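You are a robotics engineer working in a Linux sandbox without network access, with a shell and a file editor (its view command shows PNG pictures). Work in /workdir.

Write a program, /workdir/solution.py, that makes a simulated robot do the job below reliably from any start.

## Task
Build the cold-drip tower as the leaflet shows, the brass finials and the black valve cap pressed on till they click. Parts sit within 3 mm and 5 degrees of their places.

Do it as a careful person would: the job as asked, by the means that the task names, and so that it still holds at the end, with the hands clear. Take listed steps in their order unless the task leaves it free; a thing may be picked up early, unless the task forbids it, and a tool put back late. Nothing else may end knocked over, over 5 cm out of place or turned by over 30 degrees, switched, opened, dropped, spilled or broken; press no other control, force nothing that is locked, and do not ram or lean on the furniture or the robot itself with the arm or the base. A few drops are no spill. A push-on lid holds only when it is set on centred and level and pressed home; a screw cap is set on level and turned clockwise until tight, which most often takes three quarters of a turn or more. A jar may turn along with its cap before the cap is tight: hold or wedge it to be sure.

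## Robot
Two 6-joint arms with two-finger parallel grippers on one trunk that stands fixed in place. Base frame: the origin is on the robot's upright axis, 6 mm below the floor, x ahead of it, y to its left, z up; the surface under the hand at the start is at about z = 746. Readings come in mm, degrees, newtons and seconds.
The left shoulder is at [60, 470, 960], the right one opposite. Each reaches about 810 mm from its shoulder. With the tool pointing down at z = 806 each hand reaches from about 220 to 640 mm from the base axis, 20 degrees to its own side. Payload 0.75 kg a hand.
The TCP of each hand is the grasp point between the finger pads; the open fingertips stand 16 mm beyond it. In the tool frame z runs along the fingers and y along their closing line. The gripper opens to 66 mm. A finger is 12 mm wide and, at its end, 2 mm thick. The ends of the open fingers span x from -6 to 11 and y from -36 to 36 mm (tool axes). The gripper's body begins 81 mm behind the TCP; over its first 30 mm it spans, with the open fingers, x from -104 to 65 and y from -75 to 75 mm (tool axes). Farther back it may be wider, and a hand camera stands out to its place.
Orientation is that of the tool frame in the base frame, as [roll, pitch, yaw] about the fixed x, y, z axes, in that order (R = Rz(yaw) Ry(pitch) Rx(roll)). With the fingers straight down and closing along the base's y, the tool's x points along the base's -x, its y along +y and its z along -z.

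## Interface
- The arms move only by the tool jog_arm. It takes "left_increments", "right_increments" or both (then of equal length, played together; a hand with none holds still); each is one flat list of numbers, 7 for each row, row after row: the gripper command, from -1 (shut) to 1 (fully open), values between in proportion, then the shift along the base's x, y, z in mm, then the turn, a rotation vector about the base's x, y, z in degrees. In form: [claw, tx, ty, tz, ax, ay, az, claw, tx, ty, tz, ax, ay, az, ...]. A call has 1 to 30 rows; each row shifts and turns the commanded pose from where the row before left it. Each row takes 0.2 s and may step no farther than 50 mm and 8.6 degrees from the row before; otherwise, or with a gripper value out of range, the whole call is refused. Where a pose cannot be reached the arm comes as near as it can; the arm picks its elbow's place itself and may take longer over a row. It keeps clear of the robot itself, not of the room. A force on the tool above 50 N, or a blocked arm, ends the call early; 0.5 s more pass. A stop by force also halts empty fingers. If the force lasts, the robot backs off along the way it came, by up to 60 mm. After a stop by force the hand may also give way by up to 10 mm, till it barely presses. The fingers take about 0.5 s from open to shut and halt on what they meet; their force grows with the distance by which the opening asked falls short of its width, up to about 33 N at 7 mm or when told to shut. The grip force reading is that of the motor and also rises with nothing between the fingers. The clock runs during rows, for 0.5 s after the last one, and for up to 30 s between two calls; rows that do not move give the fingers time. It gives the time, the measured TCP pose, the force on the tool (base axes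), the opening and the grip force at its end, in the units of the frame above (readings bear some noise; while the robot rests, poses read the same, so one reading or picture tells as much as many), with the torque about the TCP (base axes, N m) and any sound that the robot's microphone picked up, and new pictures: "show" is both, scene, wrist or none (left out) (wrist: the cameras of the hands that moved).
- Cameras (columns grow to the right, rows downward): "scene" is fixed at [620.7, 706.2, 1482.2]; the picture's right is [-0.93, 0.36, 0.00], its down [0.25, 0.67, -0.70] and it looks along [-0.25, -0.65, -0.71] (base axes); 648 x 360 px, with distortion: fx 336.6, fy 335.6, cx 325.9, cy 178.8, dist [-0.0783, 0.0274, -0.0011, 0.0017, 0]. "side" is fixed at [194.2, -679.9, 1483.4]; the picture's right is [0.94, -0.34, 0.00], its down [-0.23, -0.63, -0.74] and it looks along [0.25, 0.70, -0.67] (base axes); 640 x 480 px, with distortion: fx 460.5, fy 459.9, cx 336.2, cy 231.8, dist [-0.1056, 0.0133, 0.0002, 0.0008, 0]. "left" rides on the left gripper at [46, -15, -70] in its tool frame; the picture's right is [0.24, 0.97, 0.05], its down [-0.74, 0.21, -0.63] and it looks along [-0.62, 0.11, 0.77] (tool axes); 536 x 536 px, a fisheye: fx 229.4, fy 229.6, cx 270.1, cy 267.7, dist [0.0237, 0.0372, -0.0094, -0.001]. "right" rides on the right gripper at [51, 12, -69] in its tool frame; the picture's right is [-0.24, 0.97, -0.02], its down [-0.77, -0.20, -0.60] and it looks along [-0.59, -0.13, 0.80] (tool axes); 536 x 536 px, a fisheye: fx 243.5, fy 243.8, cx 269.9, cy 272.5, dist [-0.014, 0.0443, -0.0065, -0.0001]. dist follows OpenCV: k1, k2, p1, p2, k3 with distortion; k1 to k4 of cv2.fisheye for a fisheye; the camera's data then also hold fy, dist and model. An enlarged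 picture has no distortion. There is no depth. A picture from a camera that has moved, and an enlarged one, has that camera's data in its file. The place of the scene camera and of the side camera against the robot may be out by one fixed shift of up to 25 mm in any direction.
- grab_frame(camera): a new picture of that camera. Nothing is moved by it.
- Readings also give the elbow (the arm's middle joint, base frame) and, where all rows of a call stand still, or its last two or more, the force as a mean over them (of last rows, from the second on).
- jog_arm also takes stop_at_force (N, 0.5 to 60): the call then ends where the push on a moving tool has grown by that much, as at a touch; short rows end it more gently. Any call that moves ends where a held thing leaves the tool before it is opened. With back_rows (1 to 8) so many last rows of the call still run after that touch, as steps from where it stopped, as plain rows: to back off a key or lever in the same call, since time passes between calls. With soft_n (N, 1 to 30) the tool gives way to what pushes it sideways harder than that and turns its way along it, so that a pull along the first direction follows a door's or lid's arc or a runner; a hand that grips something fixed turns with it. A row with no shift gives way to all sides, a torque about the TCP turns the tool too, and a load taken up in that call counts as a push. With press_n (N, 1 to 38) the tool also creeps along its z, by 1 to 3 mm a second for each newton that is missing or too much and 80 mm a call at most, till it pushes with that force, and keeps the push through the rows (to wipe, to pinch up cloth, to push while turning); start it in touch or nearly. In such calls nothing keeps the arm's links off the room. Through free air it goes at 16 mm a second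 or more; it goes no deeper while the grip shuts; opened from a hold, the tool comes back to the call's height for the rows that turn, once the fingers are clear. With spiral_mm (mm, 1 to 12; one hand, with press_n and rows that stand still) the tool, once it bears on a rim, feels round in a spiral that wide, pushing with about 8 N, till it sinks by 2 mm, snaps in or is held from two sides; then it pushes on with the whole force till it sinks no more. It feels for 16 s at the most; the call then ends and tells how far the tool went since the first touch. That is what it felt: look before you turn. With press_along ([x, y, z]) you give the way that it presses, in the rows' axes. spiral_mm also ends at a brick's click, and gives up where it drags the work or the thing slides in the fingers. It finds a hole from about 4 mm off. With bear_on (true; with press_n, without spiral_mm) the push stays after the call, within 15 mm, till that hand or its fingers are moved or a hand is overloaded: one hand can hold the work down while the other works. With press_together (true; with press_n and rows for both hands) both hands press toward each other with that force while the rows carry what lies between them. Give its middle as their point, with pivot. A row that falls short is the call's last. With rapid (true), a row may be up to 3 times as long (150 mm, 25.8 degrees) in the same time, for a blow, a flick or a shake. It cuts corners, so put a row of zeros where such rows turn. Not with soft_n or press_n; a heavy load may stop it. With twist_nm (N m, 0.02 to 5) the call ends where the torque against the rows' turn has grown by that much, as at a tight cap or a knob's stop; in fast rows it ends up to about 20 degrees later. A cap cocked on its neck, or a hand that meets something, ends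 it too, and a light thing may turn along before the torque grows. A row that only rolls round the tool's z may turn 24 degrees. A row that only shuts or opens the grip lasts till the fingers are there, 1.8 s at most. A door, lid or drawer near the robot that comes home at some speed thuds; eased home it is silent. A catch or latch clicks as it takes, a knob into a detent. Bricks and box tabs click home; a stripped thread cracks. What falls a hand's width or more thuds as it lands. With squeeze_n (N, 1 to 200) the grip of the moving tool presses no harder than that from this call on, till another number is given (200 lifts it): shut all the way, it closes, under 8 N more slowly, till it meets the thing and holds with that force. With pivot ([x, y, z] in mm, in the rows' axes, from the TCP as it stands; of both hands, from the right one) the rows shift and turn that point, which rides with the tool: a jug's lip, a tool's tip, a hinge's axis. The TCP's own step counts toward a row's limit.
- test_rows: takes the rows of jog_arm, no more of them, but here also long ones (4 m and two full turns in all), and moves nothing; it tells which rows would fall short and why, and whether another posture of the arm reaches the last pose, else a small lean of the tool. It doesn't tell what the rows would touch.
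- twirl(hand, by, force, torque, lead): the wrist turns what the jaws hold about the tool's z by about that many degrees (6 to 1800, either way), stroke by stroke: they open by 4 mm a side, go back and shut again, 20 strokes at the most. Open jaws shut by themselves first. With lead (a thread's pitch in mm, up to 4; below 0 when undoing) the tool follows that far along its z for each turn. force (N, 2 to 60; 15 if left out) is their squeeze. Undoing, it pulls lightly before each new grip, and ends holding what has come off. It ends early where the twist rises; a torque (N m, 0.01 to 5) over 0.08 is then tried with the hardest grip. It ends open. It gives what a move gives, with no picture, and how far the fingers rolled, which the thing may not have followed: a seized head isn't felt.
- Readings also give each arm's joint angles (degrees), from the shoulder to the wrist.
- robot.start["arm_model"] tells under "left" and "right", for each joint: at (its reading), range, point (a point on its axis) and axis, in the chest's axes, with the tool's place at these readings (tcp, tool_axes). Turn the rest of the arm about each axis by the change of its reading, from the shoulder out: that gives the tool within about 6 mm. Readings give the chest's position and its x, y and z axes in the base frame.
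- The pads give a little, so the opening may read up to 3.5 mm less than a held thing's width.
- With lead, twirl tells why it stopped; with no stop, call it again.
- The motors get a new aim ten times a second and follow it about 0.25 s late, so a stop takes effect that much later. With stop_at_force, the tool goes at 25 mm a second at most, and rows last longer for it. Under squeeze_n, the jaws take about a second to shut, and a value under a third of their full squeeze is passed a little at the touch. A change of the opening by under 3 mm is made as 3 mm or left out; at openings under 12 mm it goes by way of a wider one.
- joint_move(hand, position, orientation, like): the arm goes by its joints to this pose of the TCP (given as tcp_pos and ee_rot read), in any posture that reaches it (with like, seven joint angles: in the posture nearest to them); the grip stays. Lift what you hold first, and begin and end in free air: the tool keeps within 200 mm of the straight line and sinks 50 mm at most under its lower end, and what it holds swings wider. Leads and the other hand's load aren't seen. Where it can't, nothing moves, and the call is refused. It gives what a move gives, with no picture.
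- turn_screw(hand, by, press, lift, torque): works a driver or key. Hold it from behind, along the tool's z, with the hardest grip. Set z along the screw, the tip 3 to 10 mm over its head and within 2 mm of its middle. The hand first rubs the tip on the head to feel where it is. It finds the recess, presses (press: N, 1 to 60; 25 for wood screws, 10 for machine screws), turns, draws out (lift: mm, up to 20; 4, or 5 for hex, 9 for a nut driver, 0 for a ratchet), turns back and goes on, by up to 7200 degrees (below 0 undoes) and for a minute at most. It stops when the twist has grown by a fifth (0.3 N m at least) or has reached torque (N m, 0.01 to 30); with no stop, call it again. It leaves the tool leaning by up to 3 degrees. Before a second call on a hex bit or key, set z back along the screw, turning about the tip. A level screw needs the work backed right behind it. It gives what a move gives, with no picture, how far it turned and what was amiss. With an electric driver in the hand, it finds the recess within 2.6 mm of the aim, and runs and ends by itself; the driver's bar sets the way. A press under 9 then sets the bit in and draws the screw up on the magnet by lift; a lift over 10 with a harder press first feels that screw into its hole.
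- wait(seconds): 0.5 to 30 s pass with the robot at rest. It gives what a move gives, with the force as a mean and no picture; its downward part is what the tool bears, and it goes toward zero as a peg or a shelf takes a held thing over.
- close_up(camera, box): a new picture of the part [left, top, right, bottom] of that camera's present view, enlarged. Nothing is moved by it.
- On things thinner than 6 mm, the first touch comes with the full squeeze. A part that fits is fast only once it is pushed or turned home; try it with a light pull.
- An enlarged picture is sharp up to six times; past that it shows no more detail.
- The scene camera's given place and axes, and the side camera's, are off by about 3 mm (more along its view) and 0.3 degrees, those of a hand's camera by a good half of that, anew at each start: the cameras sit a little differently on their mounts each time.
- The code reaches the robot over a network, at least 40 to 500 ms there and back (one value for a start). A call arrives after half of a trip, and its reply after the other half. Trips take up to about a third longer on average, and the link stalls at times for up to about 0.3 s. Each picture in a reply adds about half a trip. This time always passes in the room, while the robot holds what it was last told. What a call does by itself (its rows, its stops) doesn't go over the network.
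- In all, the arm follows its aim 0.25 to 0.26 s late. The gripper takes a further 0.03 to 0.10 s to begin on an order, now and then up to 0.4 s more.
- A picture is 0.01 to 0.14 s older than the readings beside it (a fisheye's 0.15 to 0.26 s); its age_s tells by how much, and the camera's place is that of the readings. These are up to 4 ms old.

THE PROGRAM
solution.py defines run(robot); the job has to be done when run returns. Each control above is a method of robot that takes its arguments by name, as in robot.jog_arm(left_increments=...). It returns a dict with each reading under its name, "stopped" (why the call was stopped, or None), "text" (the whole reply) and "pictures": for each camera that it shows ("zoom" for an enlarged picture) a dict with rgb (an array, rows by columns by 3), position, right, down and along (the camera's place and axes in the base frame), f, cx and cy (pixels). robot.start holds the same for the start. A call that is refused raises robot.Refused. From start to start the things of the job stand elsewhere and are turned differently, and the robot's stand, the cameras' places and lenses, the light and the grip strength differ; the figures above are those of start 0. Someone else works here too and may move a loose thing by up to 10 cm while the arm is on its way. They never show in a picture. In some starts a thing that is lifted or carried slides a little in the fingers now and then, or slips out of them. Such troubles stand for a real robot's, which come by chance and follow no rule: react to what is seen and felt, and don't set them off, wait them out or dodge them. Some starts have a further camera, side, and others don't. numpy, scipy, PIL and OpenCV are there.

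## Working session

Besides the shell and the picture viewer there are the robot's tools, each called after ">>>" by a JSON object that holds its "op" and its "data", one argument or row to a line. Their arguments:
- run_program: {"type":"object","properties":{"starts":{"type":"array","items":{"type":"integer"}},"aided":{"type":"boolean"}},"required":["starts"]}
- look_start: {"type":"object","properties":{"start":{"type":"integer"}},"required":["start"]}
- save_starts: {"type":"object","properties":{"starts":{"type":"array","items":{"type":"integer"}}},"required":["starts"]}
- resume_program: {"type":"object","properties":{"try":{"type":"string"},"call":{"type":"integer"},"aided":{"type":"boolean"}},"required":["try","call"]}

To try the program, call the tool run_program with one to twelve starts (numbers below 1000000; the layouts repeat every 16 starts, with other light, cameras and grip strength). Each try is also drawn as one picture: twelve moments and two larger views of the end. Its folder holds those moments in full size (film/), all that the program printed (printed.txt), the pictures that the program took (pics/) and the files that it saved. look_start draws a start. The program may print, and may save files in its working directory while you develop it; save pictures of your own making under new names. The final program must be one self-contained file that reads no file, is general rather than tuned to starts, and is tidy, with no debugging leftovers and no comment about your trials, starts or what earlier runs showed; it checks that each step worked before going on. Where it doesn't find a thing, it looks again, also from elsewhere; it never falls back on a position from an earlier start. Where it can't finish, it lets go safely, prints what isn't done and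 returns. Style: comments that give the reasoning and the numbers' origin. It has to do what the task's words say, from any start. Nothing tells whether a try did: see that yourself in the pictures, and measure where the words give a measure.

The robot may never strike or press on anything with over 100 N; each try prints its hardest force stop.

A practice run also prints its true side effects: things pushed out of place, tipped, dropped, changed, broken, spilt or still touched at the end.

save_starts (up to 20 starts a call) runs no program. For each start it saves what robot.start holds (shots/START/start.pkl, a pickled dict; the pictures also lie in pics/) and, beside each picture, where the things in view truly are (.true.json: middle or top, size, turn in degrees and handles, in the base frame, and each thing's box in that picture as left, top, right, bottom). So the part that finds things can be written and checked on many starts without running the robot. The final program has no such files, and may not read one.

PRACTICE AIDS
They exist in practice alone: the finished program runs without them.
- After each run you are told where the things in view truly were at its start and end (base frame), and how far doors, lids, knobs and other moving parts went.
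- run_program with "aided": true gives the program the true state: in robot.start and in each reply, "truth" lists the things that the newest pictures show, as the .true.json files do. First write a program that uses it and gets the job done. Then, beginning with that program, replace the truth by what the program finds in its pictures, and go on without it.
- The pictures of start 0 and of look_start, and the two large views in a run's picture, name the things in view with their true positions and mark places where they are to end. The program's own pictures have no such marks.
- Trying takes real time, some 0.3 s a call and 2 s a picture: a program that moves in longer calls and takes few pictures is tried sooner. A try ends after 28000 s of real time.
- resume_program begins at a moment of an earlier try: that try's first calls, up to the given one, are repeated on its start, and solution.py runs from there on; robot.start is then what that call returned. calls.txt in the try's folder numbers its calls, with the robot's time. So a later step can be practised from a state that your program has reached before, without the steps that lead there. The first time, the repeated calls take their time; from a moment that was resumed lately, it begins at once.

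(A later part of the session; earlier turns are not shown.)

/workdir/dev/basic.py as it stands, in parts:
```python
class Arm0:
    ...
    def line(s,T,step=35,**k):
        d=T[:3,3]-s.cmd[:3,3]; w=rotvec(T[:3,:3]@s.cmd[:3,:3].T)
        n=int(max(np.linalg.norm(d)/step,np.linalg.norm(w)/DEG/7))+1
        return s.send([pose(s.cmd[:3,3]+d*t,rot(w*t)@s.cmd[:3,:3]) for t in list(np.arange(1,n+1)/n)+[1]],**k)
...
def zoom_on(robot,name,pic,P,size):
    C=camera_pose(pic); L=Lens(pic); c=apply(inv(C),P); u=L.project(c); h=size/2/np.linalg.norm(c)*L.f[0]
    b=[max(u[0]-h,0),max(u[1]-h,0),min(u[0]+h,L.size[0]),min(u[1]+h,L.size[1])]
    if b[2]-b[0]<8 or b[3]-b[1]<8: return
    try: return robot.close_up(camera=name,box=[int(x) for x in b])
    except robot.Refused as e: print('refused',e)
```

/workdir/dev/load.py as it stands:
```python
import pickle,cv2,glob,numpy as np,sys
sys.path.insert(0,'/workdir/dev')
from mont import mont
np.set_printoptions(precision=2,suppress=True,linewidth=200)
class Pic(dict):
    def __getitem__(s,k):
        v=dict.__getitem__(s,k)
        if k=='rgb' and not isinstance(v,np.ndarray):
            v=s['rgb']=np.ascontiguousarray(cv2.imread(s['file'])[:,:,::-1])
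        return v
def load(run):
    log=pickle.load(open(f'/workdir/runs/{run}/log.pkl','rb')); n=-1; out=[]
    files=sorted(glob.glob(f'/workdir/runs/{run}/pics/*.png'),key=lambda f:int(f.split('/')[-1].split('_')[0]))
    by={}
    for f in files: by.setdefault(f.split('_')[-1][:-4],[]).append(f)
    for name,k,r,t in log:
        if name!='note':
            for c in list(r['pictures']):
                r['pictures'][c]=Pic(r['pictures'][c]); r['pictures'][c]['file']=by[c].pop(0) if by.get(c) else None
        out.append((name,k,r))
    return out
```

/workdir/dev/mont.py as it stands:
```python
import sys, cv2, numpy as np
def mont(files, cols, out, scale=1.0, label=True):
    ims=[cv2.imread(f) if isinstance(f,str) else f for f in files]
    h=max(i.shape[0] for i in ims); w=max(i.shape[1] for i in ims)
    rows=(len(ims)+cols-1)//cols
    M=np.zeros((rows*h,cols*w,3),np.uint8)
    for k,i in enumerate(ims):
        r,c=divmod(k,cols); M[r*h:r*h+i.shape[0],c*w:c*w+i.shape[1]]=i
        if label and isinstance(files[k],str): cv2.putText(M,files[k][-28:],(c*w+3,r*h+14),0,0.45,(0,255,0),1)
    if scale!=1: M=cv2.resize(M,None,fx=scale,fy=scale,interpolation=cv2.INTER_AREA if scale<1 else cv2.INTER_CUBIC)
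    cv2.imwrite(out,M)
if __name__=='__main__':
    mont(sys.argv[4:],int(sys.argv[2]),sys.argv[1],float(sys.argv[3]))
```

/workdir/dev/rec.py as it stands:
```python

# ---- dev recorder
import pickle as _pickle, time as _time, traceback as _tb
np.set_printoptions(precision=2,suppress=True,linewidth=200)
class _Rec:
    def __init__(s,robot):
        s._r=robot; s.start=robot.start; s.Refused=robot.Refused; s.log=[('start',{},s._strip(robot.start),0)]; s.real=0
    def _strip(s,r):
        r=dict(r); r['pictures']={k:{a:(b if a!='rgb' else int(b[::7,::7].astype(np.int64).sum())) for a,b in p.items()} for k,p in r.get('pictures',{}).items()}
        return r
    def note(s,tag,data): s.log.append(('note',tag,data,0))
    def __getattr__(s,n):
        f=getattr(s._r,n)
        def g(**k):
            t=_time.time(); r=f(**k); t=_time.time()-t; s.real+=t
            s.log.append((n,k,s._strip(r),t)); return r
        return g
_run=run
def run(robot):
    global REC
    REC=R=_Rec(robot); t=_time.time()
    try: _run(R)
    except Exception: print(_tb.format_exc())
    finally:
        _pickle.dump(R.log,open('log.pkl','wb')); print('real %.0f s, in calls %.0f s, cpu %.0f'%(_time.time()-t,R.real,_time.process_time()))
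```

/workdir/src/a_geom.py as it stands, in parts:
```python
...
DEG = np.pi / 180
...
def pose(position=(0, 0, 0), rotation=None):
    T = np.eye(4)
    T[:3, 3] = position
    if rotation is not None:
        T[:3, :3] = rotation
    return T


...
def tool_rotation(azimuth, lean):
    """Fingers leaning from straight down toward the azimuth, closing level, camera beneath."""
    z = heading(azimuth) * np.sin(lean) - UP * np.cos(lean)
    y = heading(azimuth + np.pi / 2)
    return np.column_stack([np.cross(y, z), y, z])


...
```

View /workdir/out/m.png

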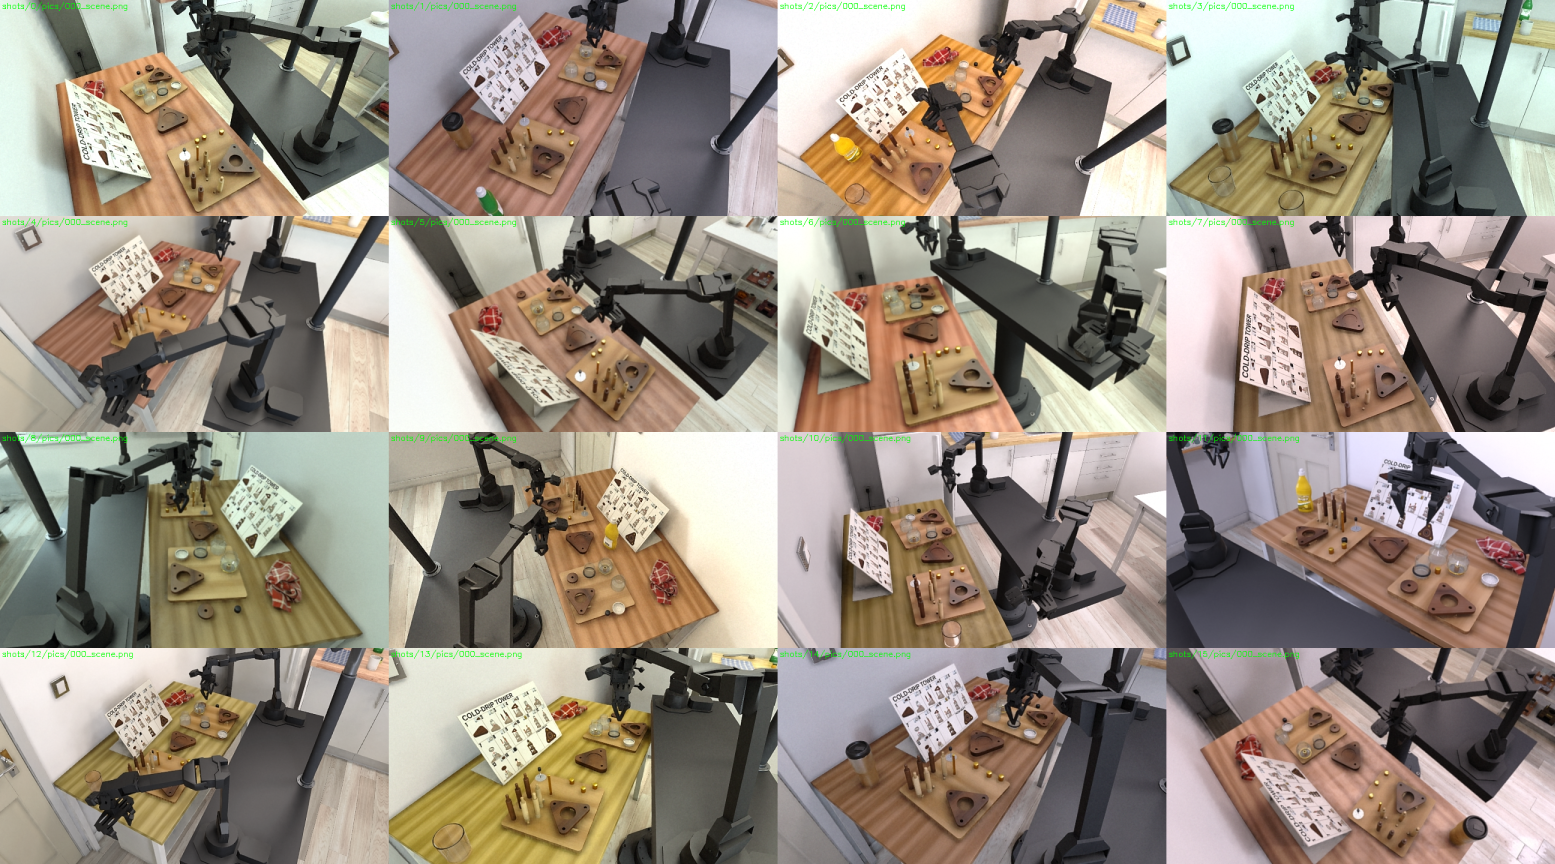

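```bash
cd /workdir
python3 -c "
import pickle,numpy as np
P=[]
for i in range(32):
    s=pickle.load(open(f'shots/{i}/start.pkl','rb')); P.append(np.r_[s['left_tcp_pos'],s['right_tcp_pos']])
P=np.array(P); print(P.min(0),P.max(0)); print(np.round(P[:16]).astype(int))
"
cat > dev/x_survey.py <<'EOF'
def run(robot):
    A={k:Arm0(robot,k) for k in('left','right')}
    def go(a,T):
        a.r=robot.joint_move(hand=a.side,position=T[:3,3].tolist(),orientation=Rotation.from_matrix(T[:3,:3]).as_euler('xyz',degrees=True).tolist()); a.cmd=T.copy()
    def view(sg,x,y,z,az,lean): return pose([x,sg*y,z],tool_rotation(-sg*az*DEG,lean*DEG))
    park=(300,480,1100,0,10)
    for k,sg in (('left',1),('right',-1)): go(A[k],view(sg,*park))
    tr=robot.grab_frame(camera='scene')['truth']+robot.start['truth']
    base=np.array([t for t in tr if 'base' in t['name']][0]['centre'])
    for k,sg in (('left',1),('right',-1)):
        a=A[k]
        for i,v in enumerate([(420,570,1080,60,25),(510,400,1090,0,0),(460,200,1090,20,3),(340,370,1070,15,25),(330,110,1070,0,25)]):
            a.line(view(sg,*v)); pic=robot.grab_frame(camera=k)['pictures'][k]
            zoom_on(robot,k,pic,[480,sg*330,780],420)
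            if i in (2,4): zoom_on(robot,k,pic,[470,sg*60,770],380)
        if k=='left':
            a.line(pose([290,base[1]+20,1050],tool_rotation(0,55*DEG))); pic=robot.grab_frame(camera=k)['pictures'][k]
            zoom_on(robot,k,pic,base+[210,0,140],430)
        a.line(view(sg,*park))
EOF
cat src/a_geom.py dev/basic.py dev/x_survey.py dev/rec.py > solution.py
```

```text
[ 275.6   85.6  965.9  263.4 -469.4  966.9] [ 452.   719.6 1067.5  499.1  -21.  1086.7]
[[ 320  151 1033  273  -93 1084]
 [ 353  684 1016  368 -196 1034]
 [ 384  230  994  278  -76 1082]
 [ 341   92 1018  394 -469 1013]
 [ 342  699 1030  320 -149 1021]
 [ 396  129  966  386 -156  967]
 [ 344  696 1036  357 -217 1055]
 [ 331  121 1013  435 -272 1013]
 [ 431  355  980  341  -86 1002]
 [ 348  231 1007  341  -88 1034]
 [ 348  690 1022  359 -211 1037]
 [ 325  720 1064  313 -163 1086]
 [ 373  652  997  429 -289  993]
 [ 328  129 1043  321 -146 1022]
 [ 330  126 1022  378 -175  979]
 [ 367  200  980  333 -116 1034]]
```

>>> {"op": "run_program", "data": {
  "starts": [0,1,2,3,4,5,6,7,8,9,10,11],
  "aided": true
}}

```text
start 0: the program ran to its end; ended at 46 s after 42 calls; force stops 0; side effects: none; picture: runs/010_start0/film.png
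truly, at the start (base frame, mm): drip tower base middle [481.0, 73.0, 757.0], turned 71.0 degrees; dark post middle [501.0, 466.0, 813.0], turned 48.0 degrees; pale post middle [427.0, 460.0, 815.0], turned 156.0 degrees; dark post middle [507.0, 415.0, 813.0], turned -68.0 degrees; pale post middle [443.0, 390.0, 815.0], turned 86.0 degrees; dark post middle [513.0, 364.0, 813.0], turned 170.0 degrees; pale post middle [435.0, 350.0, 815.0], turned -112.0 degrees; tower shelf middle [336.0, 385.0, 777.0], turned -83.0 degrees; tower shelf middle [478.0, -255.0, 777.0], turned -66.0 degrees; drip carafe middle [556.0, -80.0, 797.0], turned -130.0 degrees; grounds cylinder middle [483.0, -114.0, 793.0], turned -163.0 degrees; drip sieve middle [495.0, 282.0, 787.0], turned -176.0 degrees; shower dish middle [401.0, -145.0, 769.0], turned 62.0 degrees; water tank middle [592.0, -157.0, 800.0], turned 13.0 degrees; valve stem middle [454.0, 315.0, 803.0], turned 12.0 degrees; tank lid middle [500.0, -391.0, 754.0], turned 46.0 degrees
truly, at the end (base frame, mm): drip tower base middle [481.0, 73.0, 757.0], turned 71.0 degrees; dark post middle [501.0, 466.0, 813.0], turned 48.0 degrees; pale post middle [427.0, 460.0, 815.0], turned 156.0 degrees; dark post middle [507.0, 415.0, 813.0], turned -68.0 degrees; pale post middle [443.0, 390.0, 815.0], turned 86.0 degrees; dark post middle [513.0, 364.0, 813.0], turned 170.0 degrees; pale post middle [435.0, 350.0, 815.0], turned -112.0 degrees; tower shelf middle [336.0, 385.0, 777.0], turned -83.0 degrees; tower shelf middle [478.0, -255.0, 777.0], turned -66.0 degrees; drip carafe middle [556.0, -80.0, 797.0], turned -130.0 degrees; grounds cylinder middle [483.0, -114.0, 793.0], turned -163.0 degrees; drip sieve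 middle [495.0, 282.0, 787.0], turned -176.0 degrees; shower dish middle [401.0, -145.0, 769.0], turned 62.0 degrees; water tank middle [592.0, -157.0, 800.0], turned 13.0 degrees; valve stem middle [454.0, 315.0, 803.0], turned 12.0 degrees; tank lid middle [500.0, -391.0, 754.0], turned 46.0 degrees
real 51 s, in calls 51 s, cpu 1

start 1: the program ran to its end; ended at 42 s after 42 calls; force stops 0; side effects: none; picture: runs/010_start1/film.png
truly, at the start (base frame, mm): drip tower base middle [443.0, -43.0, 743.0], turned -90.0 degrees; dark post middle [606.0, 317.0, 799.0], turned 31.0 degrees; pale post middle [534.0, 323.0, 802.0], turned 133.0 degrees; dark post middle [603.0, 265.0, 799.0], turned -165.0 degrees; pale post middle [519.0, 260.0, 802.0], turned 168.0 degrees; dark post middle [599.0, 212.0, 799.0], turned -124.0 degrees; pale post middle [527.0, 208.0, 802.0], turned 27.0 degrees; tower shelf middle [438.0, 257.0, 761.0], turned -7.0 degrees; tower shelf middle [336.0, -388.0, 762.0], turned 81.0 degrees; drip carafe middle [501.0, -243.0, 783.0], turned -133.0 degrees; grounds cylinder middle [403.0, -237.0, 780.0], turned -154.0 degrees; drip sieve middle [596.0, 100.0, 773.0], turned 144.0 degrees; shower dish middle [338.0, -212.0, 755.0], turned -26.0 degrees; water tank middle [473.0, -390.0, 787.0], turned 150.0 degrees; valve stem middle [530.0, 174.0, 789.0], turned 46.0 degrees; tank lid middle [512.0, -499.0, 744.0], turned -179.0 degrees
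truly, at the end (base frame, mm): drip tower base middle [443.0, -43.0, 743.0], turned -90.0 degrees; dark post middle [606.0, 317.0, 799.0], turned 31.0 degrees; pale post middle [534.0, 323.0, 802.0], turned 133.0 degrees; dark post middle [603.0, 265.0, 799.0], turned -165.0 degrees; pale post middle [519.0, 260.0, 802.0], turned 168.0 degrees; dark post middle [599.0, 212.0, 799.0], turned -124.0 degrees; pale post middle [527.0, 208.0, 802.0], turned 27.0 degrees; tower shelf middle [438.0, 257.0, 761.0], turned -7.0 degrees; tower shelf middle [336.0, -388.0, 762.0], turned 81.0 degrees; drip carafe middle [501.0, -243.0, 783.0], turned -133.0 degrees; grounds cylinder middle [403.0, -237.0, 780.0], turned -154.0 degrees; drip sieve middle [596.0, 100.0, 773.0], turned 144.0 degrees; shower dish middle [338.0, -212.0, 755.0], turned -26.0 degrees; water tank middle [473.0, -390.0, 787.0], turned 150.0 degrees; valve stem middle [530.0, 174.0, 789.0], turned 46.0 degrees; tank lid middle [512.0, -499.0, 744.0], turned -179.0 degrees
real 48 s, in calls 48 s, cpu 1

start 2: the program ran to its end; ended at 37 s after 42 calls; force stops 0; side effects: none; picture: runs/010_start2/film.png
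truly, at the start (base frame, mm): drip tower base middle [520.0, 74.0, 748.0], turned -85.0 degrees; dark post middle [597.0, 464.0, 812.0], turned 163.0 degrees; pale post middle [545.0, 451.0, 815.0], turned 127.0 degrees; dark post middle [599.0, 406.0, 812.0], turned -108.0 degrees; pale post middle [535.0, 403.0, 815.0], turned -109.0 degrees; dark post middle [601.0, 347.0, 812.0], turned -23.0 degrees; pale post middle [533.0, 366.0, 815.0], turned -100.0 degrees; tower shelf middle [400.0, 387.0, 770.0], turned -88.0 degrees; tower shelf middle [402.0, -259.0, 770.0], turned -95.0 degrees; drip carafe middle [571.0, -214.0, 794.0], turned 136.0 degrees; grounds cylinder middle [456.0, -82.0, 790.0], turned 98.0 degrees; drip sieve middle [588.0, 260.0, 783.0], turned 18.0 degrees; shower dish middle [610.0, -317.0, 762.0], turned -27.0 degrees; water tank middle [574.0, -104.0, 798.0], turned -66.0 degrees; valve stem middle [528.0, 296.0, 800.0], turned 76.0 degrees; tank lid middle [336.0, -128.0, 761.0], turned -130.0 degrees
truly, at the end (base frame, mm): drip tower base middle [520.0, 74.0, 748.0], turned -85.0 degrees; dark post middle [597.0, 464.0, 812.0], turned 163.0 degrees; pale post middle [545.0, 451.0, 815.0], turned 127.0 degrees; dark post middle [599.0, 406.0, 812.0], turned -108.0 degrees; pale post middle [535.0, 403.0, 815.0], turned -109.0 degrees; dark post middle [601.0, 347.0, 812.0], turned -23.0 degrees; pale post middle [533.0, 366.0, 815.0], turned -100.0 degrees; tower shelf middle [400.0, 387.0, 770.0], turned -88.0 degrees; tower shelf middle [402.0, -259.0, 770.0], turned -95.0 degrees; drip carafe middle [571.0, -214.0, 794.0], turned 136.0 degrees; grounds cylinder middle [456.0, -82.0, 790.0], turned 98.0 degrees; drip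 sieve middle [588.0, 260.0, 783.0], turned 18.0 degrees; shower dish middle [610.0, -317.0, 762.0], turned -27.0 degrees; water tank middle [574.0, -104.0, 798.0], turned -66.0 degrees; valve stem middle [528.0, 296.0, 800.0], turned 76.0 degrees; tank lid middle [336.0, -128.0, 761.0], turned -130.0 degrees
real 45 s, in calls 45 s, cpu 1

start 3: the program ran to its end; ended at 48 s after 42 calls; force stops 0; side effects: none; picture: runs/010_start3/film.png
truly, at the start (base frame, mm): drip tower base middle [365.0, -56.0, 752.0], turned -100.0 degrees; dark post middle [621.0, 298.0, 813.0], turned 172.0 degrees; pale post middle [562.0, 332.0, 816.0], turned -86.0 degrees; dark post middle [608.0, 244.0, 813.0], turned -153.0 degrees; pale post middle [537.0, 279.0, 816.0], turned 42.0 degrees; dark post middle [595.0, 190.0, 813.0], turned 137.0 degrees; pale post middle [526.0, 224.0, 816.0], turned 73.0 degrees; tower shelf middle [439.0, 265.0, 774.0], turned -152.0 degrees; tower shelf middle [253.0, -342.0, 774.0], turned -99.0 degrees; drip carafe middle [423.0, -349.0, 796.0], turned 52.0 degrees; grounds cylinder middle [328.0, -205.0, 792.0], turned 45.0 degrees; drip sieve middle [531.0, 101.0, 785.0], turned 128.0 degrees; shower dish middle [255.0, -203.0, 766.0], turned 176.0 degrees; water tank middle [462.0, -239.0, 799.0], turned 80.0 degrees; valve stem middle [515.0, 163.0, 802.0], turned -41.0 degrees; tank lid middle [437.0, -443.0, 765.0], turned 85.0 degrees
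truly, at the end (base frame, mm): drip tower base middle [365.0, -56.0, 752.0], turned -100.0 degrees; dark post middle [621.0, 298.0, 813.0], turned 172.0 degrees; pale post middle [562.0, 332.0, 816.0], turned -86.0 degrees; dark post middle [608.0, 244.0, 813.0], turned -153.0 degrees; pale post middle [537.0, 279.0, 816.0], turned 42.0 degrees; dark post middle [595.0, 190.0, 813.0], turned 137.0 degrees; pale post middle [526.0, 224.0, 816.0], turned 73.0 degrees; tower shelf middle [439.0, 265.0, 774.0], turned -152.0 degrees; tower shelf middle [253.0, -342.0, 774.0], turned -99.0 degrees; drip carafe middle [423.0, -349.0, 796.0], turned 52.0 degrees; grounds cylinder middle [328.0, -205.0, 792.0], turned 45.0 degrees; drip sieve middle [531.0, 101.0, 785.0], turned 128.0 degrees; shower dish middle [255.0, -203.0, 766.0], turned 176.0 degrees; water tank middle [462.0, -239.0, 799.0], turned 80.0 degrees; valve stem middle [515.0, 163.0, 802.0], turned -41.0 degrees; tank lid middle [437.0, -443.0, 765.0], turned 85.0 degrees
real 54 s, in calls 54 s, cpu 1

start 4: the program ran to its end; ended at 47 s after 42 calls; force stops 0; side effects: none; picture: runs/010_start4/film.png
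truly, at the start (base frame, mm): drip tower base middle [591.0, -47.0, 755.0], turned -106.0 degrees; dark post middle [681.0, 353.0, 817.0], turned 53.0 degrees; pale post middle [600.0, 359.0, 819.0], turned -22.0 degrees; dark post middle [678.0, 296.0, 817.0], turned -66.0 degrees; pale post middle [592.0, 310.0, 819.0], turned -46.0 degrees; dark post middle [675.0, 239.0, 817.0], turned 58.0 degrees; pale post middle [606.0, 255.0, 819.0], turned 66.0 degrees; tower shelf middle [457.0, 292.0, 776.0], turned -154.0 degrees; tower shelf middle [399.0, -352.0, 776.0], turned 22.0 degrees; drip carafe middle [589.0, -205.0, 799.0], turned 143.0 degrees; grounds cylinder middle [469.0, -210.0, 795.0], turned 94.0 degrees; drip sieve middle [671.0, 132.0, 788.0], turned -81.0 degrees; shower dish middle [373.0, -173.0, 768.0], turned -165.0 degrees; water tank middle [591.0, -313.0, 803.0], turned 45.0 degrees; valve stem middle [600.0, 197.0, 805.0], turned -133.0 degrees; tank lid middle [598.0, -413.0, 767.0], turned 115.0 degrees
truly, at the end (base frame, mm): drip tower base middle [591.0, -47.0, 755.0], turned -106.0 degrees; dark post middle [681.0, 353.0, 817.0], turned 53.0 degrees; pale post middle [600.0, 359.0, 819.0], turned -22.0 degrees; dark post middle [678.0, 296.0, 817.0], turned -66.0 degrees; pale post middle [592.0, 310.0, 819.0], turned -46.0 degrees; dark post middle [675.0, 239.0, 817.0], turned 58.0 degrees; pale post middle [606.0, 255.0, 819.0], turned 66.0 degrees; tower shelf middle [457.0, 292.0, 776.0], turned -154.0 degrees; tower shelf middle [399.0, -352.0, 776.0], turned 22.0 degrees; drip carafe middle [589.0, -205.0, 799.0], turned 143.0 degrees; grounds cylinder middle [469.0, -210.0, 795.0], turned 94.0 degrees; drip sieve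 middle [671.0, 132.0, 788.0], turned -81.0 degrees; shower dish middle [373.0, -173.0, 768.0], turned -165.0 degrees; water tank middle [591.0, -313.0, 803.0], turned 45.0 degrees; valve stem middle [600.0, 197.0, 805.0], turned -133.0 degrees; tank lid middle [598.0, -413.0, 767.0], turned 115.0 degrees
real 48 s, in calls 48 s, cpu 1

start 5: the program ran to its end; ended at 44 s after 42 calls; force stops 0; side effects: none; picture: runs/010_start5/film.png
truly, at the start (base frame, mm): drip tower base middle [467.0, -9.0, 762.0], turned -71.0 degrees; dark post middle [533.0, 367.0, 823.0], turned -117.0 degrees; pale post middle [467.0, 338.0, 825.0], turned -44.0 degrees; dark post middle [544.0, 313.0, 823.0], turned 16.0 degrees; pale post middle [477.0, 286.0, 825.0], turned -99.0 degrees; dark post middle [556.0, 258.0, 823.0], turned 9.0 degrees; pale post middle [479.0, 250.0, 825.0], turned 142.0 degrees; tower shelf middle [378.0, 278.0, 781.0], turned -166.0 degrees; tower shelf middle [383.0, -340.0, 783.0], turned -90.0 degrees; drip carafe middle [564.0, -179.0, 805.0], turned -131.0 degrees; grounds cylinder middle [469.0, -183.0, 801.0], turned -97.0 degrees; drip sieve middle [566.0, 167.0, 795.0], turned 16.0 degrees; shower dish middle [358.0, -165.0, 775.0], turned 127.0 degrees; water tank middle [535.0, -293.0, 809.0], turned -7.0 degrees; valve stem middle [496.0, 199.0, 812.0], turned -156.0 degrees; tank lid middle [553.0, -499.0, 758.0], turned -51.0 degrees
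truly, at the end (base frame, mm): drip tower base middle [467.0, -9.0, 762.0], turned -71.0 degrees; dark post middle [533.0, 367.0, 823.0], turned -117.0 degrees; pale post middle [467.0, 338.0, 825.0], turned -44.0 degrees; dark post middle [544.0, 313.0, 823.0], turned 16.0 degrees; pale post middle [477.0, 286.0, 825.0], turned -99.0 degrees; dark post middle [556.0, 258.0, 823.0], turned 9.0 degrees; pale post middle [479.0, 250.0, 825.0], turned 142.0 degrees; tower shelf middle [378.0, 278.0, 781.0], turned -166.0 degrees; tower shelf middle [383.0, -340.0, 783.0], turned -90.0 degrees; drip carafe middle [564.0, -179.0, 805.0], turned -131.0 degrees; grounds cylinder middle [469.0, -183.0, 801.0], turned -97.0 degrees; drip sieve middle [566.0, 167.0, 795.0], turned 16.0 degrees; shower dish middle [358.0, -165.0, 775.0], turned 127.0 degrees; water tank middle [535.0, -293.0, 809.0], turned -7.0 degrees; valve stem middle [496.0, 199.0, 812.0], turned -156.0 degrees; tank lid middle [553.0, -499.0, 758.0], turned -51.0 degrees
real 44 s, in calls 44 s, cpu 1

start 6: the program ran to its end; ended at 37 s after 42 calls; force stops 0; side effects: none; picture: runs/010_start6/film.png
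truly, at the start (base frame, mm): drip tower base middle [494.0, -70.0, 751.0], turned -116.0 degrees; dark post middle [701.0, 340.0, 814.0], turned 19.0 degrees; pale post middle [618.0, 354.0, 816.0], turned -115.0 degrees; dark post middle [687.0, 284.0, 814.0], turned -89.0 degrees; pale post middle [616.0, 286.0, 816.0], turned -175.0 degrees; dark post middle [673.0, 228.0, 814.0], turned -118.0 degrees; pale post middle [597.0, 259.0, 816.0], turned 36.0 degrees; tower shelf middle [486.0, 312.0, 773.0], turned -98.0 degrees; tower shelf middle [326.0, -379.0, 773.0], turned 138.0 degrees; drip carafe middle [522.0, -272.0, 796.0], turned 46.0 degrees; grounds cylinder middle [432.0, -245.0, 792.0], turned -170.0 degrees; drip sieve middle [619.0, 134.0, 785.0], turned -116.0 degrees; shower dish middle [356.0, -162.0, 764.0], turned 118.0 degrees; water tank middle [517.0, -376.0, 799.0], turned -6.0 degrees; valve stem middle [591.0, 200.0, 802.0], turned 160.0 degrees; tank lid middle [432.0, -489.0, 764.0], turned 14.0 degrees
truly, at the end (base frame, mm): drip tower base middle [494.0, -70.0, 751.0], turned -116.0 degrees; dark post middle [701.0, 340.0, 814.0], turned 19.0 degrees; pale post middle [618.0, 354.0, 816.0], turned -115.0 degrees; dark post middle [687.0, 284.0, 814.0], turned -89.0 degrees; pale post middle [616.0, 286.0, 816.0], turned -175.0 degrees; dark post middle [673.0, 228.0, 814.0], turned -118.0 degrees; pale post middle [597.0, 259.0, 816.0], turned 36.0 degrees; tower shelf middle [486.0, 312.0, 773.0], turned -98.0 degrees; tower shelf middle [326.0, -379.0, 773.0], turned 138.0 degrees; drip carafe middle [522.0, -272.0, 796.0], turned 46.0 degrees; grounds cylinder middle [432.0, -245.0, 792.0], turned -170.0 degrees;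 drip sieve middle [619.0, 134.0, 785.0], turned -116.0 degrees; shower dish middle [356.0, -162.0, 764.0], turned 118.0 degrees; water tank middle [517.0, -376.0, 799.0], turned -6.0 degrees; valve stem middle [591.0, 200.0, 802.0], turned 160.0 degrees; tank lid middle [432.0, -489.0, 764.0], turned 14.0 degrees
real 42 s, in calls 42 s, cpu 1

start 7: the program ran to its end; ended at 40 s after 42 calls; force stops 0; side effects: none; picture: runs/010_start7/film.png
truly, at the start (base frame, mm): drip tower base middle [436.0, -61.0, 742.0], turned -86.0 degrees; dark post middle [510.0, 386.0, 800.0], turned 5.0 degrees; pale post middle [435.0, 355.0, 802.0], turned -116.0 degrees; dark post middle [518.0, 333.0, 800.0], turned -70.0 degrees; pale post middle [480.0, 323.0, 802.0], turned -37.0 degrees; dark post middle [525.0, 281.0, 800.0], turned 69.0 degrees; pale post middle [469.0, 287.0, 802.0], turned 21.0 degrees; tower shelf middle [340.0, 275.0, 762.0], turned -158.0 degrees; tower shelf middle [448.0, -372.0, 761.0], turned -172.0 degrees; drip carafe middle [562.0, -202.0, 783.0], turned 150.0 degrees; grounds cylinder middle [479.0, -257.0, 779.0], turned 94.0 degrees; drip sieve middle [507.0, 179.0, 773.0], turned 107.0 degrees; shower dish middle [376.0, -233.0, 754.0], turned -15.0 degrees; water tank middle [607.0, -306.0, 787.0], turned -175.0 degrees; valve stem middle [465.0, 228.0, 789.0], turned 165.0 degrees; tank lid middle [559.0, -499.0, 738.0], turned 73.0 degrees
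truly, at the end (base frame, mm): drip tower base middle [436.0, -61.0, 742.0], turned -86.0 degrees; dark post middle [510.0, 386.0, 800.0], turned 5.0 degrees; pale post middle [435.0, 355.0, 802.0], turned -116.0 degrees; dark post middle [518.0, 333.0, 800.0], turned -70.0 degrees; pale post middle [480.0, 323.0, 802.0], turned -37.0 degrees; dark post middle [525.0, 281.0, 800.0], turned 69.0 degrees; pale post middle [469.0, 287.0, 802.0], turned 21.0 degrees; tower shelf middle [340.0, 275.0, 762.0], turned -158.0 degrees; tower shelf middle [448.0, -372.0, 761.0], turned -172.0 degrees; drip carafe middle [562.0, -202.0, 783.0], turned 150.0 degrees; grounds cylinder middle [479.0, -257.0, 779.0], turned 94.0 degrees; drip sieve middle [507.0, 179.0, 773.0], turned 107.0 degrees; shower dish middle [376.0, -233.0, 754.0], turned -15.0 degrees; water tank middle [607.0, -306.0, 787.0], turned -175.0 degrees; valve stem middle [465.0, 228.0, 789.0], turned 165.0 degrees; tank lid middle [559.0, -499.0, 738.0], turned 73.0 degrees
real 44 s, in calls 44 s, cpu 1

start 8: the program ran to its end; ended at 39 s after 42 calls; force stops 0; side effects: none; picture: runs/010_start8/film.png
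truly, at the start (base frame, mm): drip tower base middle [477.0, 97.0, 743.0], turned -79.0 degrees; dark post middle [519.0, 470.0, 801.0], turned -25.0 degrees; pale post middle [444.0, 482.0, 804.0], turned 95.0 degrees; dark post middle [517.0, 416.0, 801.0], turned -138.0 degrees; pale post middle [449.0, 433.0, 804.0], turned 87.0 degrees; dark post middle [516.0, 363.0, 801.0], turned -32.0 degrees; pale post middle [471.0, 339.0, 804.0], turned -17.0 degrees; tower shelf middle [351.0, 397.0, 763.0], turned -88.0 degrees; tower shelf middle [354.0, -226.0, 763.0], turned -92.0 degrees; drip carafe middle [507.0, -74.0, 785.0], turned 147.0 degrees; grounds cylinder middle [424.0, -100.0, 781.0], turned 16.0 degrees; drip sieve middle [499.0, 243.0, 774.0], turned -65.0 degrees; shower dish middle [342.0, -96.0, 755.0], turned 99.0 degrees; water tank middle [527.0, -189.0, 788.0], turned -133.0 degrees; valve stem middle [446.0, 320.0, 791.0], turned 76.0 degrees; tank lid middle [403.0, -368.0, 739.0], turned -100.0 degrees
truly, at the end (base frame, mm): drip tower base middle [477.0, 97.0, 743.0], turned -79.0 degrees; dark post middle [519.0, 470.0, 801.0], turned -25.0 degrees; pale post middle [444.0, 482.0, 804.0], turned 95.0 degrees; dark post middle [517.0, 416.0, 801.0], turned -138.0 degrees; pale post middle [449.0, 433.0, 804.0], turned 87.0 degrees; dark post middle [516.0, 363.0, 801.0], turned -32.0 degrees; pale post middle [471.0, 339.0, 804.0], turned -17.0 degrees; tower shelf middle [351.0, 397.0, 763.0], turned -88.0 degrees; tower shelf middle [354.0, -226.0, 763.0], turned -92.0 degrees; drip carafe middle [507.0, -74.0, 785.0], turned 147.0 degrees; grounds cylinder middle [424.0, -100.0, 781.0], turned 16.0 degrees; drip sieve middle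 [499.0, 243.0, 774.0], turned -65.0 degrees; shower dish middle [342.0, -96.0, 755.0], turned 99.0 degrees; water tank middle [527.0, -189.0, 788.0], turned -133.0 degrees; valve stem middle [446.0, 320.0, 791.0], turned 76.0 degrees; tank lid middle [403.0, -368.0, 739.0], turned -100.0 degrees
real 45 s, in calls 45 s, cpu 1

start 9: the program ran to its end; ended at 47 s after 42 calls; force stops 0; side effects: none; picture: runs/010_start9/film.png
truly, at the start (base frame, mm): drip tower base middle [563.0, 156.0, 749.0], turned -59.0 degrees; dark post middle [587.0, 539.0, 807.0], turned -23.0 degrees; pale post middle [525.0, 545.0, 810.0], turned 112.0 degrees; dark post middle [594.0, 486.0, 807.0], turned -49.0 degrees; pale post middle [558.0, 472.0, 810.0], turned -175.0 degrees; dark post middle [602.0, 432.0, 807.0], turned 93.0 degrees; pale post middle [563.0, 406.0, 810.0], turned 55.0 degrees; tower shelf middle [414.0, 434.0, 769.0], turned -168.0 degrees; tower shelf middle [506.0, -209.0, 769.0], turned -65.0 degrees; drip carafe middle [684.0, -168.0, 791.0], turned 106.0 degrees; grounds cylinder middle [557.0, -80.0, 787.0], turned 55.0 degrees; drip sieve middle [606.0, 355.0, 781.0], turned -82.0 degrees; shower dish middle [658.0, -289.0, 761.0], turned -105.0 degrees; water tank middle [640.0, -71.0, 794.0], turned -20.0 degrees; valve stem middle [540.0, 379.0, 797.0], turned 145.0 degrees; tank lid middle [469.0, -96.0, 761.0], turned 84.0 degrees
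truly, at the end (base frame, mm): drip tower base middle [563.0, 156.0, 749.0], turned -59.0 degrees; dark post middle [587.0, 539.0, 807.0], turned -23.0 degrees; pale post middle [525.0, 545.0, 810.0], turned 112.0 degrees; dark post middle [594.0, 486.0, 807.0], turned -49.0 degrees; pale post middle [558.0, 472.0, 810.0], turned -175.0 degrees; dark post middle [602.0, 432.0, 807.0], turned 93.0 degrees; pale post middle [563.0, 406.0, 810.0], turned 55.0 degrees; tower shelf middle [414.0, 434.0, 769.0], turned -168.0 degrees; tower shelf middle [506.0, -209.0, 769.0], turned -65.0 degrees; drip carafe middle [684.0, -168.0, 791.0], turned 106.0 degrees; grounds cylinder middle [557.0, -80.0, 787.0], turned 55.0 degrees; drip sieve middle [606.0, 355.0, 781.0], turned -82.0 degrees; shower dish middle [658.0, -289.0, 761.0], turned -105.0 degrees; water tank middle [640.0, -71.0, 794.0], turned -20.0 degrees; valve stem middle [540.0, 379.0, 797.0], turned 145.0 degrees; tank lid middle [469.0, -96.0, 761.0], turned 84.0 degrees
real 48 s, in calls 48 s, cpu 1

start 10: the program ran to its end; ended at 39 s after 42 calls; force stops 0; side effects: none; picture: runs/010_start10/film.png
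truly, at the start (base frame, mm): drip tower base middle [515.0, -5.0, 748.0], turned -77.0 degrees; dark post middle [678.0, 383.0, 812.0], turned -59.0 degrees; pale post middle [603.0, 412.0, 815.0], turned 88.0 degrees; dark post middle [675.0, 324.0, 812.0], turned -14.0 degrees; pale post middle [615.0, 299.0, 815.0], turned 153.0 degrees; dark post middle [672.0, 265.0, 812.0], turned 20.0 degrees; pale post middle [586.0, 255.0, 815.0], turned 112.0 degrees; tower shelf middle [488.0, 327.0, 771.0], turned -49.0 degrees; tower shelf middle [448.0, -348.0, 771.0], turned -82.0 degrees; drip carafe middle [615.0, -293.0, 794.0], turned -108.0 degrees; grounds cylinder middle [489.0, -161.0, 790.0], turned -119.0 degrees; drip sieve middle [666.0, 174.0, 783.0], turned 112.0 degrees; shower dish middle [568.0, -398.0, 762.0], turned 30.0 degrees; water tank middle [597.0, -154.0, 798.0], turned 60.0 degrees; valve stem middle [594.0, 221.0, 801.0], turned -130.0 degrees; tank lid middle [391.0, -175.0, 761.0], turned -171.0 degrees
truly, at the end (base frame, mm): drip tower base middle [515.0, -5.0, 748.0], turned -77.0 degrees; dark post middle [678.0, 383.0, 812.0], turned -59.0 degrees; pale post middle [603.0, 412.0, 815.0], turned 88.0 degrees; dark post middle [675.0, 324.0, 812.0], turned -14.0 degrees; pale post middle [615.0, 299.0, 815.0], turned 153.0 degrees; dark post middle [672.0, 265.0, 812.0], turned 20.0 degrees; pale post middle [586.0, 255.0, 815.0], turned 112.0 degrees; tower shelf middle [488.0, 327.0, 771.0], turned -49.0 degrees; tower shelf middle [448.0, -348.0, 771.0], turned -82.0 degrees; drip carafe middle [615.0, -293.0, 794.0], turned -108.0 degrees; grounds cylinder middle [489.0, -161.0, 790.0], turned -119.0 degrees; drip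 sieve middle [666.0, 174.0, 783.0], turned 112.0 degrees; shower dish middle [568.0, -398.0, 762.0], turned 30.0 degrees; water tank middle [597.0, -154.0, 798.0], turned 60.0 degrees; valve stem middle [594.0, 221.0, 801.0], turned -130.0 degrees; tank lid middle [391.0, -175.0, 761.0], turned -171.0 degrees
real 44 s, in calls 44 s, cpu 1

start 11: the program ran to its end; ended at 38 s after 42 calls; force stops 0; side effects: none; picture: runs/010_start11/film.png
truly, at the start (base frame, mm): drip tower base middle [593.0, 38.0, 751.0], turned -119.0 degrees; dark post middle [636.0, 429.0, 812.0], turned 61.0 degrees; pale post middle [579.0, 412.0, 815.0], turned -81.0 degrees; dark post middle [636.0, 373.0, 812.0], turned 113.0 degrees; pale post middle [579.0, 351.0, 815.0], turned -77.0 degrees; dark post middle [637.0, 318.0, 812.0], turned 84.0 degrees; pale post middle [581.0, 294.0, 815.0], turned -35.0 degrees; tower shelf middle [451.0, 380.0, 773.0], turned -10.0 degrees; tower shelf middle [413.0, -264.0, 773.0], turned -55.0 degrees; drip carafe middle [602.0, -156.0, 795.0], turned -153.0 degrees; grounds cylinder middle [490.0, -138.0, 791.0], turned -92.0 degrees; drip sieve middle [619.0, 237.0, 784.0], turned -31.0 degrees; shower dish middle [583.0, -360.0, 764.0], turned 14.0 degrees; water tank middle [575.0, -240.0, 798.0], turned -118.0 degrees; valve stem middle [567.0, 271.0, 801.0], turned 169.0 degrees; tank lid middle [399.0, -135.0, 764.0], turned 169.0 degrees
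truly, at the end (base frame, mm): drip tower base middle [593.0, 38.0, 751.0], turned -119.0 degrees; dark post middle [636.0, 429.0, 812.0], turned 61.0 degrees; pale post middle [579.0, 412.0, 815.0], turned -81.0 degrees; dark post middle [636.0, 373.0, 812.0], turned 113.0 degrees; pale post middle [579.0, 351.0, 815.0], turned -77.0 degrees; dark post middle [637.0, 318.0, 812.0], turned 84.0 degrees; pale post middle [581.0, 294.0, 815.0], turned -35.0 degrees; tower shelf middle [451.0, 380.0, 773.0], turned -10.0 degrees; tower shelf middle [413.0, -264.0, 773.0], turned -55.0 degrees; drip carafe middle [602.0, -156.0, 795.0], turned -153.0 degrees; grounds cylinder middle [490.0, -138.0, 791.0], turned -92.0 degrees; drip sieve middle [619.0, 237.0, 784.0], turned -31.0 degrees; shower dish middle [583.0, -360.0, 764.0], turned 14.0 degrees; water tank middle [575.0, -240.0, 798.0], turned -118.0 degrees; valve stem middle [567.0, 271.0, 801.0], turned 169.0 degrees; tank lid middle [399.0, -135.0, 764.0], turned 169.0 degrees
real 43 s, in calls 43 s, cpu 1
```

>>> {"op": "run_program", "data": {
  "starts": [12,13,14,15],
  "aided": true
}}

```text
start 12: the program ran to its end; ended at 51 s after 42 calls; force stops 0; side effects: none; picture: runs/011_start12/film.png
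truly, at the start (base frame, mm): drip tower base middle [522.0, -82.0, 752.0], turned -8.0 degrees; dark post middle [611.0, 282.0, 812.0], turned 110.0 degrees; pale post middle [566.0, 285.0, 814.0], turned 111.0 degrees; dark post middle [611.0, 227.0, 812.0], turned -89.0 degrees; pale post middle [532.0, 236.0, 814.0], turned 22.0 degrees; dark post middle [611.0, 172.0, 812.0], turned 46.0 degrees; pale post middle [565.0, 152.0, 814.0], turned 84.0 degrees; tower shelf middle [436.0, 234.0, 773.0], turned -88.0 degrees; tower shelf middle [361.0, -442.0, 773.0], turned -132.0 degrees; drip carafe middle [572.0, -270.0, 795.0], turned -107.0 degrees; grounds cylinder middle [440.0, -280.0, 791.0], turned -33.0 degrees; drip sieve middle [595.0, 97.0, 784.0], turned 37.0 degrees; shower dish middle [310.0, -246.0, 765.0], turned -26.0 degrees; water tank middle [532.0, -406.0, 798.0], turned 61.0 degrees; valve stem middle [541.0, 127.0, 801.0], turned -114.0 degrees; tank lid middle [549.0, -487.0, 764.0], turned -165.0 degrees
truly, at the end (base frame, mm): drip tower base middle [522.0, -82.0, 752.0], turned -8.0 degrees; dark post middle [611.0, 282.0, 812.0], turned 110.0 degrees; pale post middle [566.0, 285.0, 814.0], turned 111.0 degrees; dark post middle [611.0, 227.0, 812.0], turned -89.0 degrees; pale post middle [532.0, 236.0, 814.0], turned 22.0 degrees; dark post middle [611.0, 172.0, 812.0], turned 46.0 degrees; pale post middle [565.0, 152.0, 814.0], turned 84.0 degrees; tower shelf middle [436.0, 234.0, 773.0], turned -88.0 degrees; tower shelf middle [361.0, -442.0, 773.0], turned -132.0 degrees; drip carafe middle [572.0, -270.0, 795.0], turned -107.0 degrees; grounds cylinder middle [440.0, -280.0, 791.0], turned -33.0 degrees; drip sieve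 middle [595.0, 97.0, 784.0], turned 37.0 degrees; shower dish middle [310.0, -246.0, 765.0], turned -26.0 degrees; water tank middle [532.0, -406.0, 798.0], turned 61.0 degrees; valve stem middle [541.0, 127.0, 801.0], turned -114.0 degrees; tank lid middle [549.0, -487.0, 764.0], turned -165.0 degrees
real 48 s, in calls 48 s, cpu 1

start 13: the program ran to its end; ended at 45 s after 42 calls; force stops 0; side effects: none; picture: runs/011_start13/film.png
truly, at the start (base frame, mm): drip tower base middle [433.0, 9.0, 746.0], turned -78.0 degrees; dark post middle [613.0, 381.0, 801.0], turned 11.0 degrees; pale post middle [568.0, 374.0, 804.0], turned 179.0 degrees; dark post middle [608.0, 330.0, 801.0], turned -156.0 degrees; pale post middle [540.0, 350.0, 804.0], turned 172.0 degrees; dark post middle [602.0, 280.0, 801.0], turned 9.0 degrees; pale post middle [548.0, 309.0, 804.0], turned 150.0 degrees; tower shelf middle [457.0, 322.0, 765.0], turned -115.0 degrees; tower shelf middle [272.0, -289.0, 765.0], turned -104.0 degrees; drip carafe middle [424.0, -273.0, 785.0], turned -133.0 degrees; grounds cylinder middle [358.0, -197.0, 782.0], turned 170.0 degrees; drip sieve middle [602.0, 173.0, 776.0], turned -49.0 degrees; shower dish middle [280.0, -149.0, 758.0], turned 18.0 degrees; water tank middle [450.0, -191.0, 789.0], turned -118.0 degrees; valve stem middle [533.0, 245.0, 791.0], turned 132.0 degrees; tank lid middle [377.0, -444.0, 742.0], turned 106.0 degrees
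truly, at the end (base frame, mm): drip tower base middle [433.0, 9.0, 746.0], turned -78.0 degrees; dark post middle [613.0, 381.0, 801.0], turned 11.0 degrees; pale post middle [568.0, 374.0, 804.0], turned 179.0 degrees; dark post middle [608.0, 330.0, 801.0], turned -156.0 degrees; pale post middle [540.0, 350.0, 804.0], turned 172.0 degrees; dark post middle [602.0, 280.0, 801.0], turned 9.0 degrees; pale post middle [548.0, 309.0, 804.0], turned 150.0 degrees; tower shelf middle [457.0, 322.0, 765.0], turned -115.0 degrees; tower shelf middle [272.0, -289.0, 765.0], turned -104.0 degrees; drip carafe middle [424.0, -273.0, 785.0], turned -133.0 degrees; grounds cylinder middle [358.0, -197.0, 782.0], turned 170.0 degrees; drip sieve middle [602.0, 173.0, 776.0], turned -49.0 degrees; shower dish middle [280.0, -149.0, 758.0], turned 18.0 degrees; water tank middle [450.0, -191.0, 789.0], turned -118.0 degrees; valve stem middle [533.0, 245.0, 791.0], turned 132.0 degrees; tank lid middle [377.0, -444.0, 742.0], turned 106.0 degrees
real 44 s, in calls 44 s, cpu 1

start 14: the program ran to its end; ended at 40 s after 42 calls; force stops 0; side effects: none; picture: runs/011_start14/film.png
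truly, at the start (base frame, mm): drip tower base middle [515.0, -5.0, 750.0], turned -122.0 degrees; dark post middle [612.0, 381.0, 811.0], turned 91.0 degrees; pale post middle [566.0, 392.0, 814.0], turned -158.0 degrees; dark post middle [602.0, 326.0, 811.0], turned -121.0 degrees; pale post middle [548.0, 355.0, 814.0], turned -113.0 degrees; dark post middle [592.0, 270.0, 811.0], turned 54.0 degrees; pale post middle [544.0, 260.0, 814.0], turned 32.0 degrees; tower shelf middle [413.0, 350.0, 771.0], turned -101.0 degrees; tower shelf middle [339.0, -312.0, 771.0], turned -95.0 degrees; drip carafe middle [543.0, -197.0, 794.0], turned 3.0 degrees; grounds cylinder middle [427.0, -182.0, 790.0], turned 127.0 degrees; drip sieve middle [576.0, 165.0, 783.0], turned 159.0 degrees; shower dish middle [333.0, -150.0, 763.0], turned -138.0 degrees; water tank middle [531.0, -286.0, 797.0], turned 117.0 degrees; valve stem middle [513.0, 238.0, 800.0], turned 175.0 degrees; tank lid middle [456.0, -465.0, 746.0], turned -115.0 degrees
truly, at the end (base frame, mm): drip tower base middle [515.0, -5.0, 750.0], turned -122.0 degrees; dark post middle [612.0, 381.0, 811.0], turned 91.0 degrees; pale post middle [566.0, 392.0, 814.0], turned -158.0 degrees; dark post middle [602.0, 326.0, 811.0], turned -121.0 degrees; pale post middle [548.0, 355.0, 814.0], turned -113.0 degrees; dark post middle [592.0, 270.0, 811.0], turned 54.0 degrees; pale post middle [544.0, 260.0, 814.0], turned 32.0 degrees; tower shelf middle [413.0, 350.0, 771.0], turned -101.0 degrees; tower shelf middle [339.0, -312.0, 771.0], turned -95.0 degrees; drip carafe middle [543.0, -197.0, 794.0], turned 3.0 degrees; grounds cylinder middle [427.0, -182.0, 790.0], turned 127.0 degrees; drip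 sieve middle [576.0, 165.0, 783.0], turned 159.0 degrees; shower dish middle [333.0, -150.0, 763.0], turned -138.0 degrees; water tank middle [531.0, -286.0, 797.0], turned 117.0 degrees; valve stem middle [513.0, 238.0, 800.0], turned 175.0 degrees; tank lid middle [456.0, -465.0, 746.0], turned -115.0 degrees
real 40 s, in calls 40 s, cpu 1

start 15: the program ran to its end; ended at 37 s after 42 calls; force stops 0; side effects: none; picture: runs/011_start15/film.png
truly, at the start (base frame, mm): drip tower base middle [445.0, 23.0, 749.0], turned 110.0 degrees; dark post middle [569.0, 476.0, 805.0], turned 43.0 degrees; pale post middle [504.0, 479.0, 807.0], turned 138.0 degrees; dark post middle [580.0, 426.0, 805.0], turned -83.0 degrees; pale post middle [496.0, 408.0, 807.0], turned -100.0 degrees; dark post middle [591.0, 375.0, 805.0], turned 67.0 degrees; pale post middle [544.0, 347.0, 807.0], turned -33.0 degrees; tower shelf middle [423.0, 368.0, 769.0], turned -76.0 degrees; tower shelf middle [450.0, -258.0, 769.0], turned -67.0 degrees; drip carafe middle [654.0, -263.0, 789.0], turned 120.0 degrees; grounds cylinder middle [534.0, -109.0, 785.0], turned -32.0 degrees; drip sieve middle [610.0, 274.0, 779.0], turned -107.0 degrees; shower dish middle [597.0, -310.0, 761.0], turned -38.0 degrees; water tank middle [614.0, -112.0, 792.0], turned 159.0 degrees; valve stem middle [536.0, 320.0, 795.0], turned -97.0 degrees; tank lid middle [413.0, -142.0, 761.0], turned 28.0 degrees
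truly, at the end (base frame, mm): drip tower base middle [445.0, 23.0, 749.0], turned 110.0 degrees; dark post middle [569.0, 476.0, 805.0], turned 43.0 degrees; pale post middle [504.0, 479.0, 807.0], turned 138.0 degrees; dark post middle [580.0, 426.0, 805.0], turned -83.0 degrees; pale post middle [496.0, 408.0, 807.0], turned -100.0 degrees; dark post middle [591.0, 375.0, 805.0], turned 67.0 degrees; pale post middle [544.0, 347.0, 807.0], turned -33.0 degrees; tower shelf middle [423.0, 368.0, 769.0], turned -76.0 degrees; tower shelf middle [450.0, -258.0, 769.0], turned -67.0 degrees; drip carafe middle [654.0, -263.0, 789.0], turned 120.0 degrees; grounds cylinder middle [534.0, -109.0, 785.0], turned -32.0 degrees; drip sieve middle [610.0, 274.0, 779.0], turned -107.0 degrees; shower dish middle [597.0, -310.0, 761.0], turned -38.0 degrees; water tank middle [614.0, -112.0, 792.0], turned 159.0 degrees; valve stem middle [536.0, 320.0, 795.0], turned -97.0 degrees; tank lid middle [413.0, -142.0, 761.0], turned 28.0 degrees
real 40 s, in calls 40 s, cpu 1
```

```bash
cd /workdir; for i in 12 13 14 15; do ln -sfn 011_start$i runs/010_start$i; done; ls runs/010_start0/pics | grep png | tr '\n' ' '; python3 - <<'EOF'
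import sys; sys.path.insert(0,'dev')
from load import *
L=load('010_start9'); fs=[p['file'] for n,k,r in L[1:] for p in r['pictures'].values()]
print(len(fs)); mont([fs[i] for i in (1,2,3,4,5,7,10,13,16,17,21,22)],4,'out/m.png',0.75)
mont([[p['file'] for n,k,r in load(f'010_start{i}')[1:] for p in r['pictures'].values()][13] for i in range(16)],4,'out/m2.png',0.85)
EOF
```

```text
000_left.png 000_right.png 000_scene.png 000_side.png 003_scene.png 005_left.png 006_zoom.png 009_left.png 010_zoom.png 012_left.png 013_zoom.png 014_zoom.png 017_left.png 018_zoom.png 020_left.png 021_zoom.png 022_zoom.png 025_left.png 026_zoom.png 030_right.png 031_zoom.png 033_right.png 034_zoom.png 037_right.png 038_zoom.png 039_zoom.png 041_right.png 042_zoom.png 045_right.png 046_zoom.png 047_zoom.png 27
```

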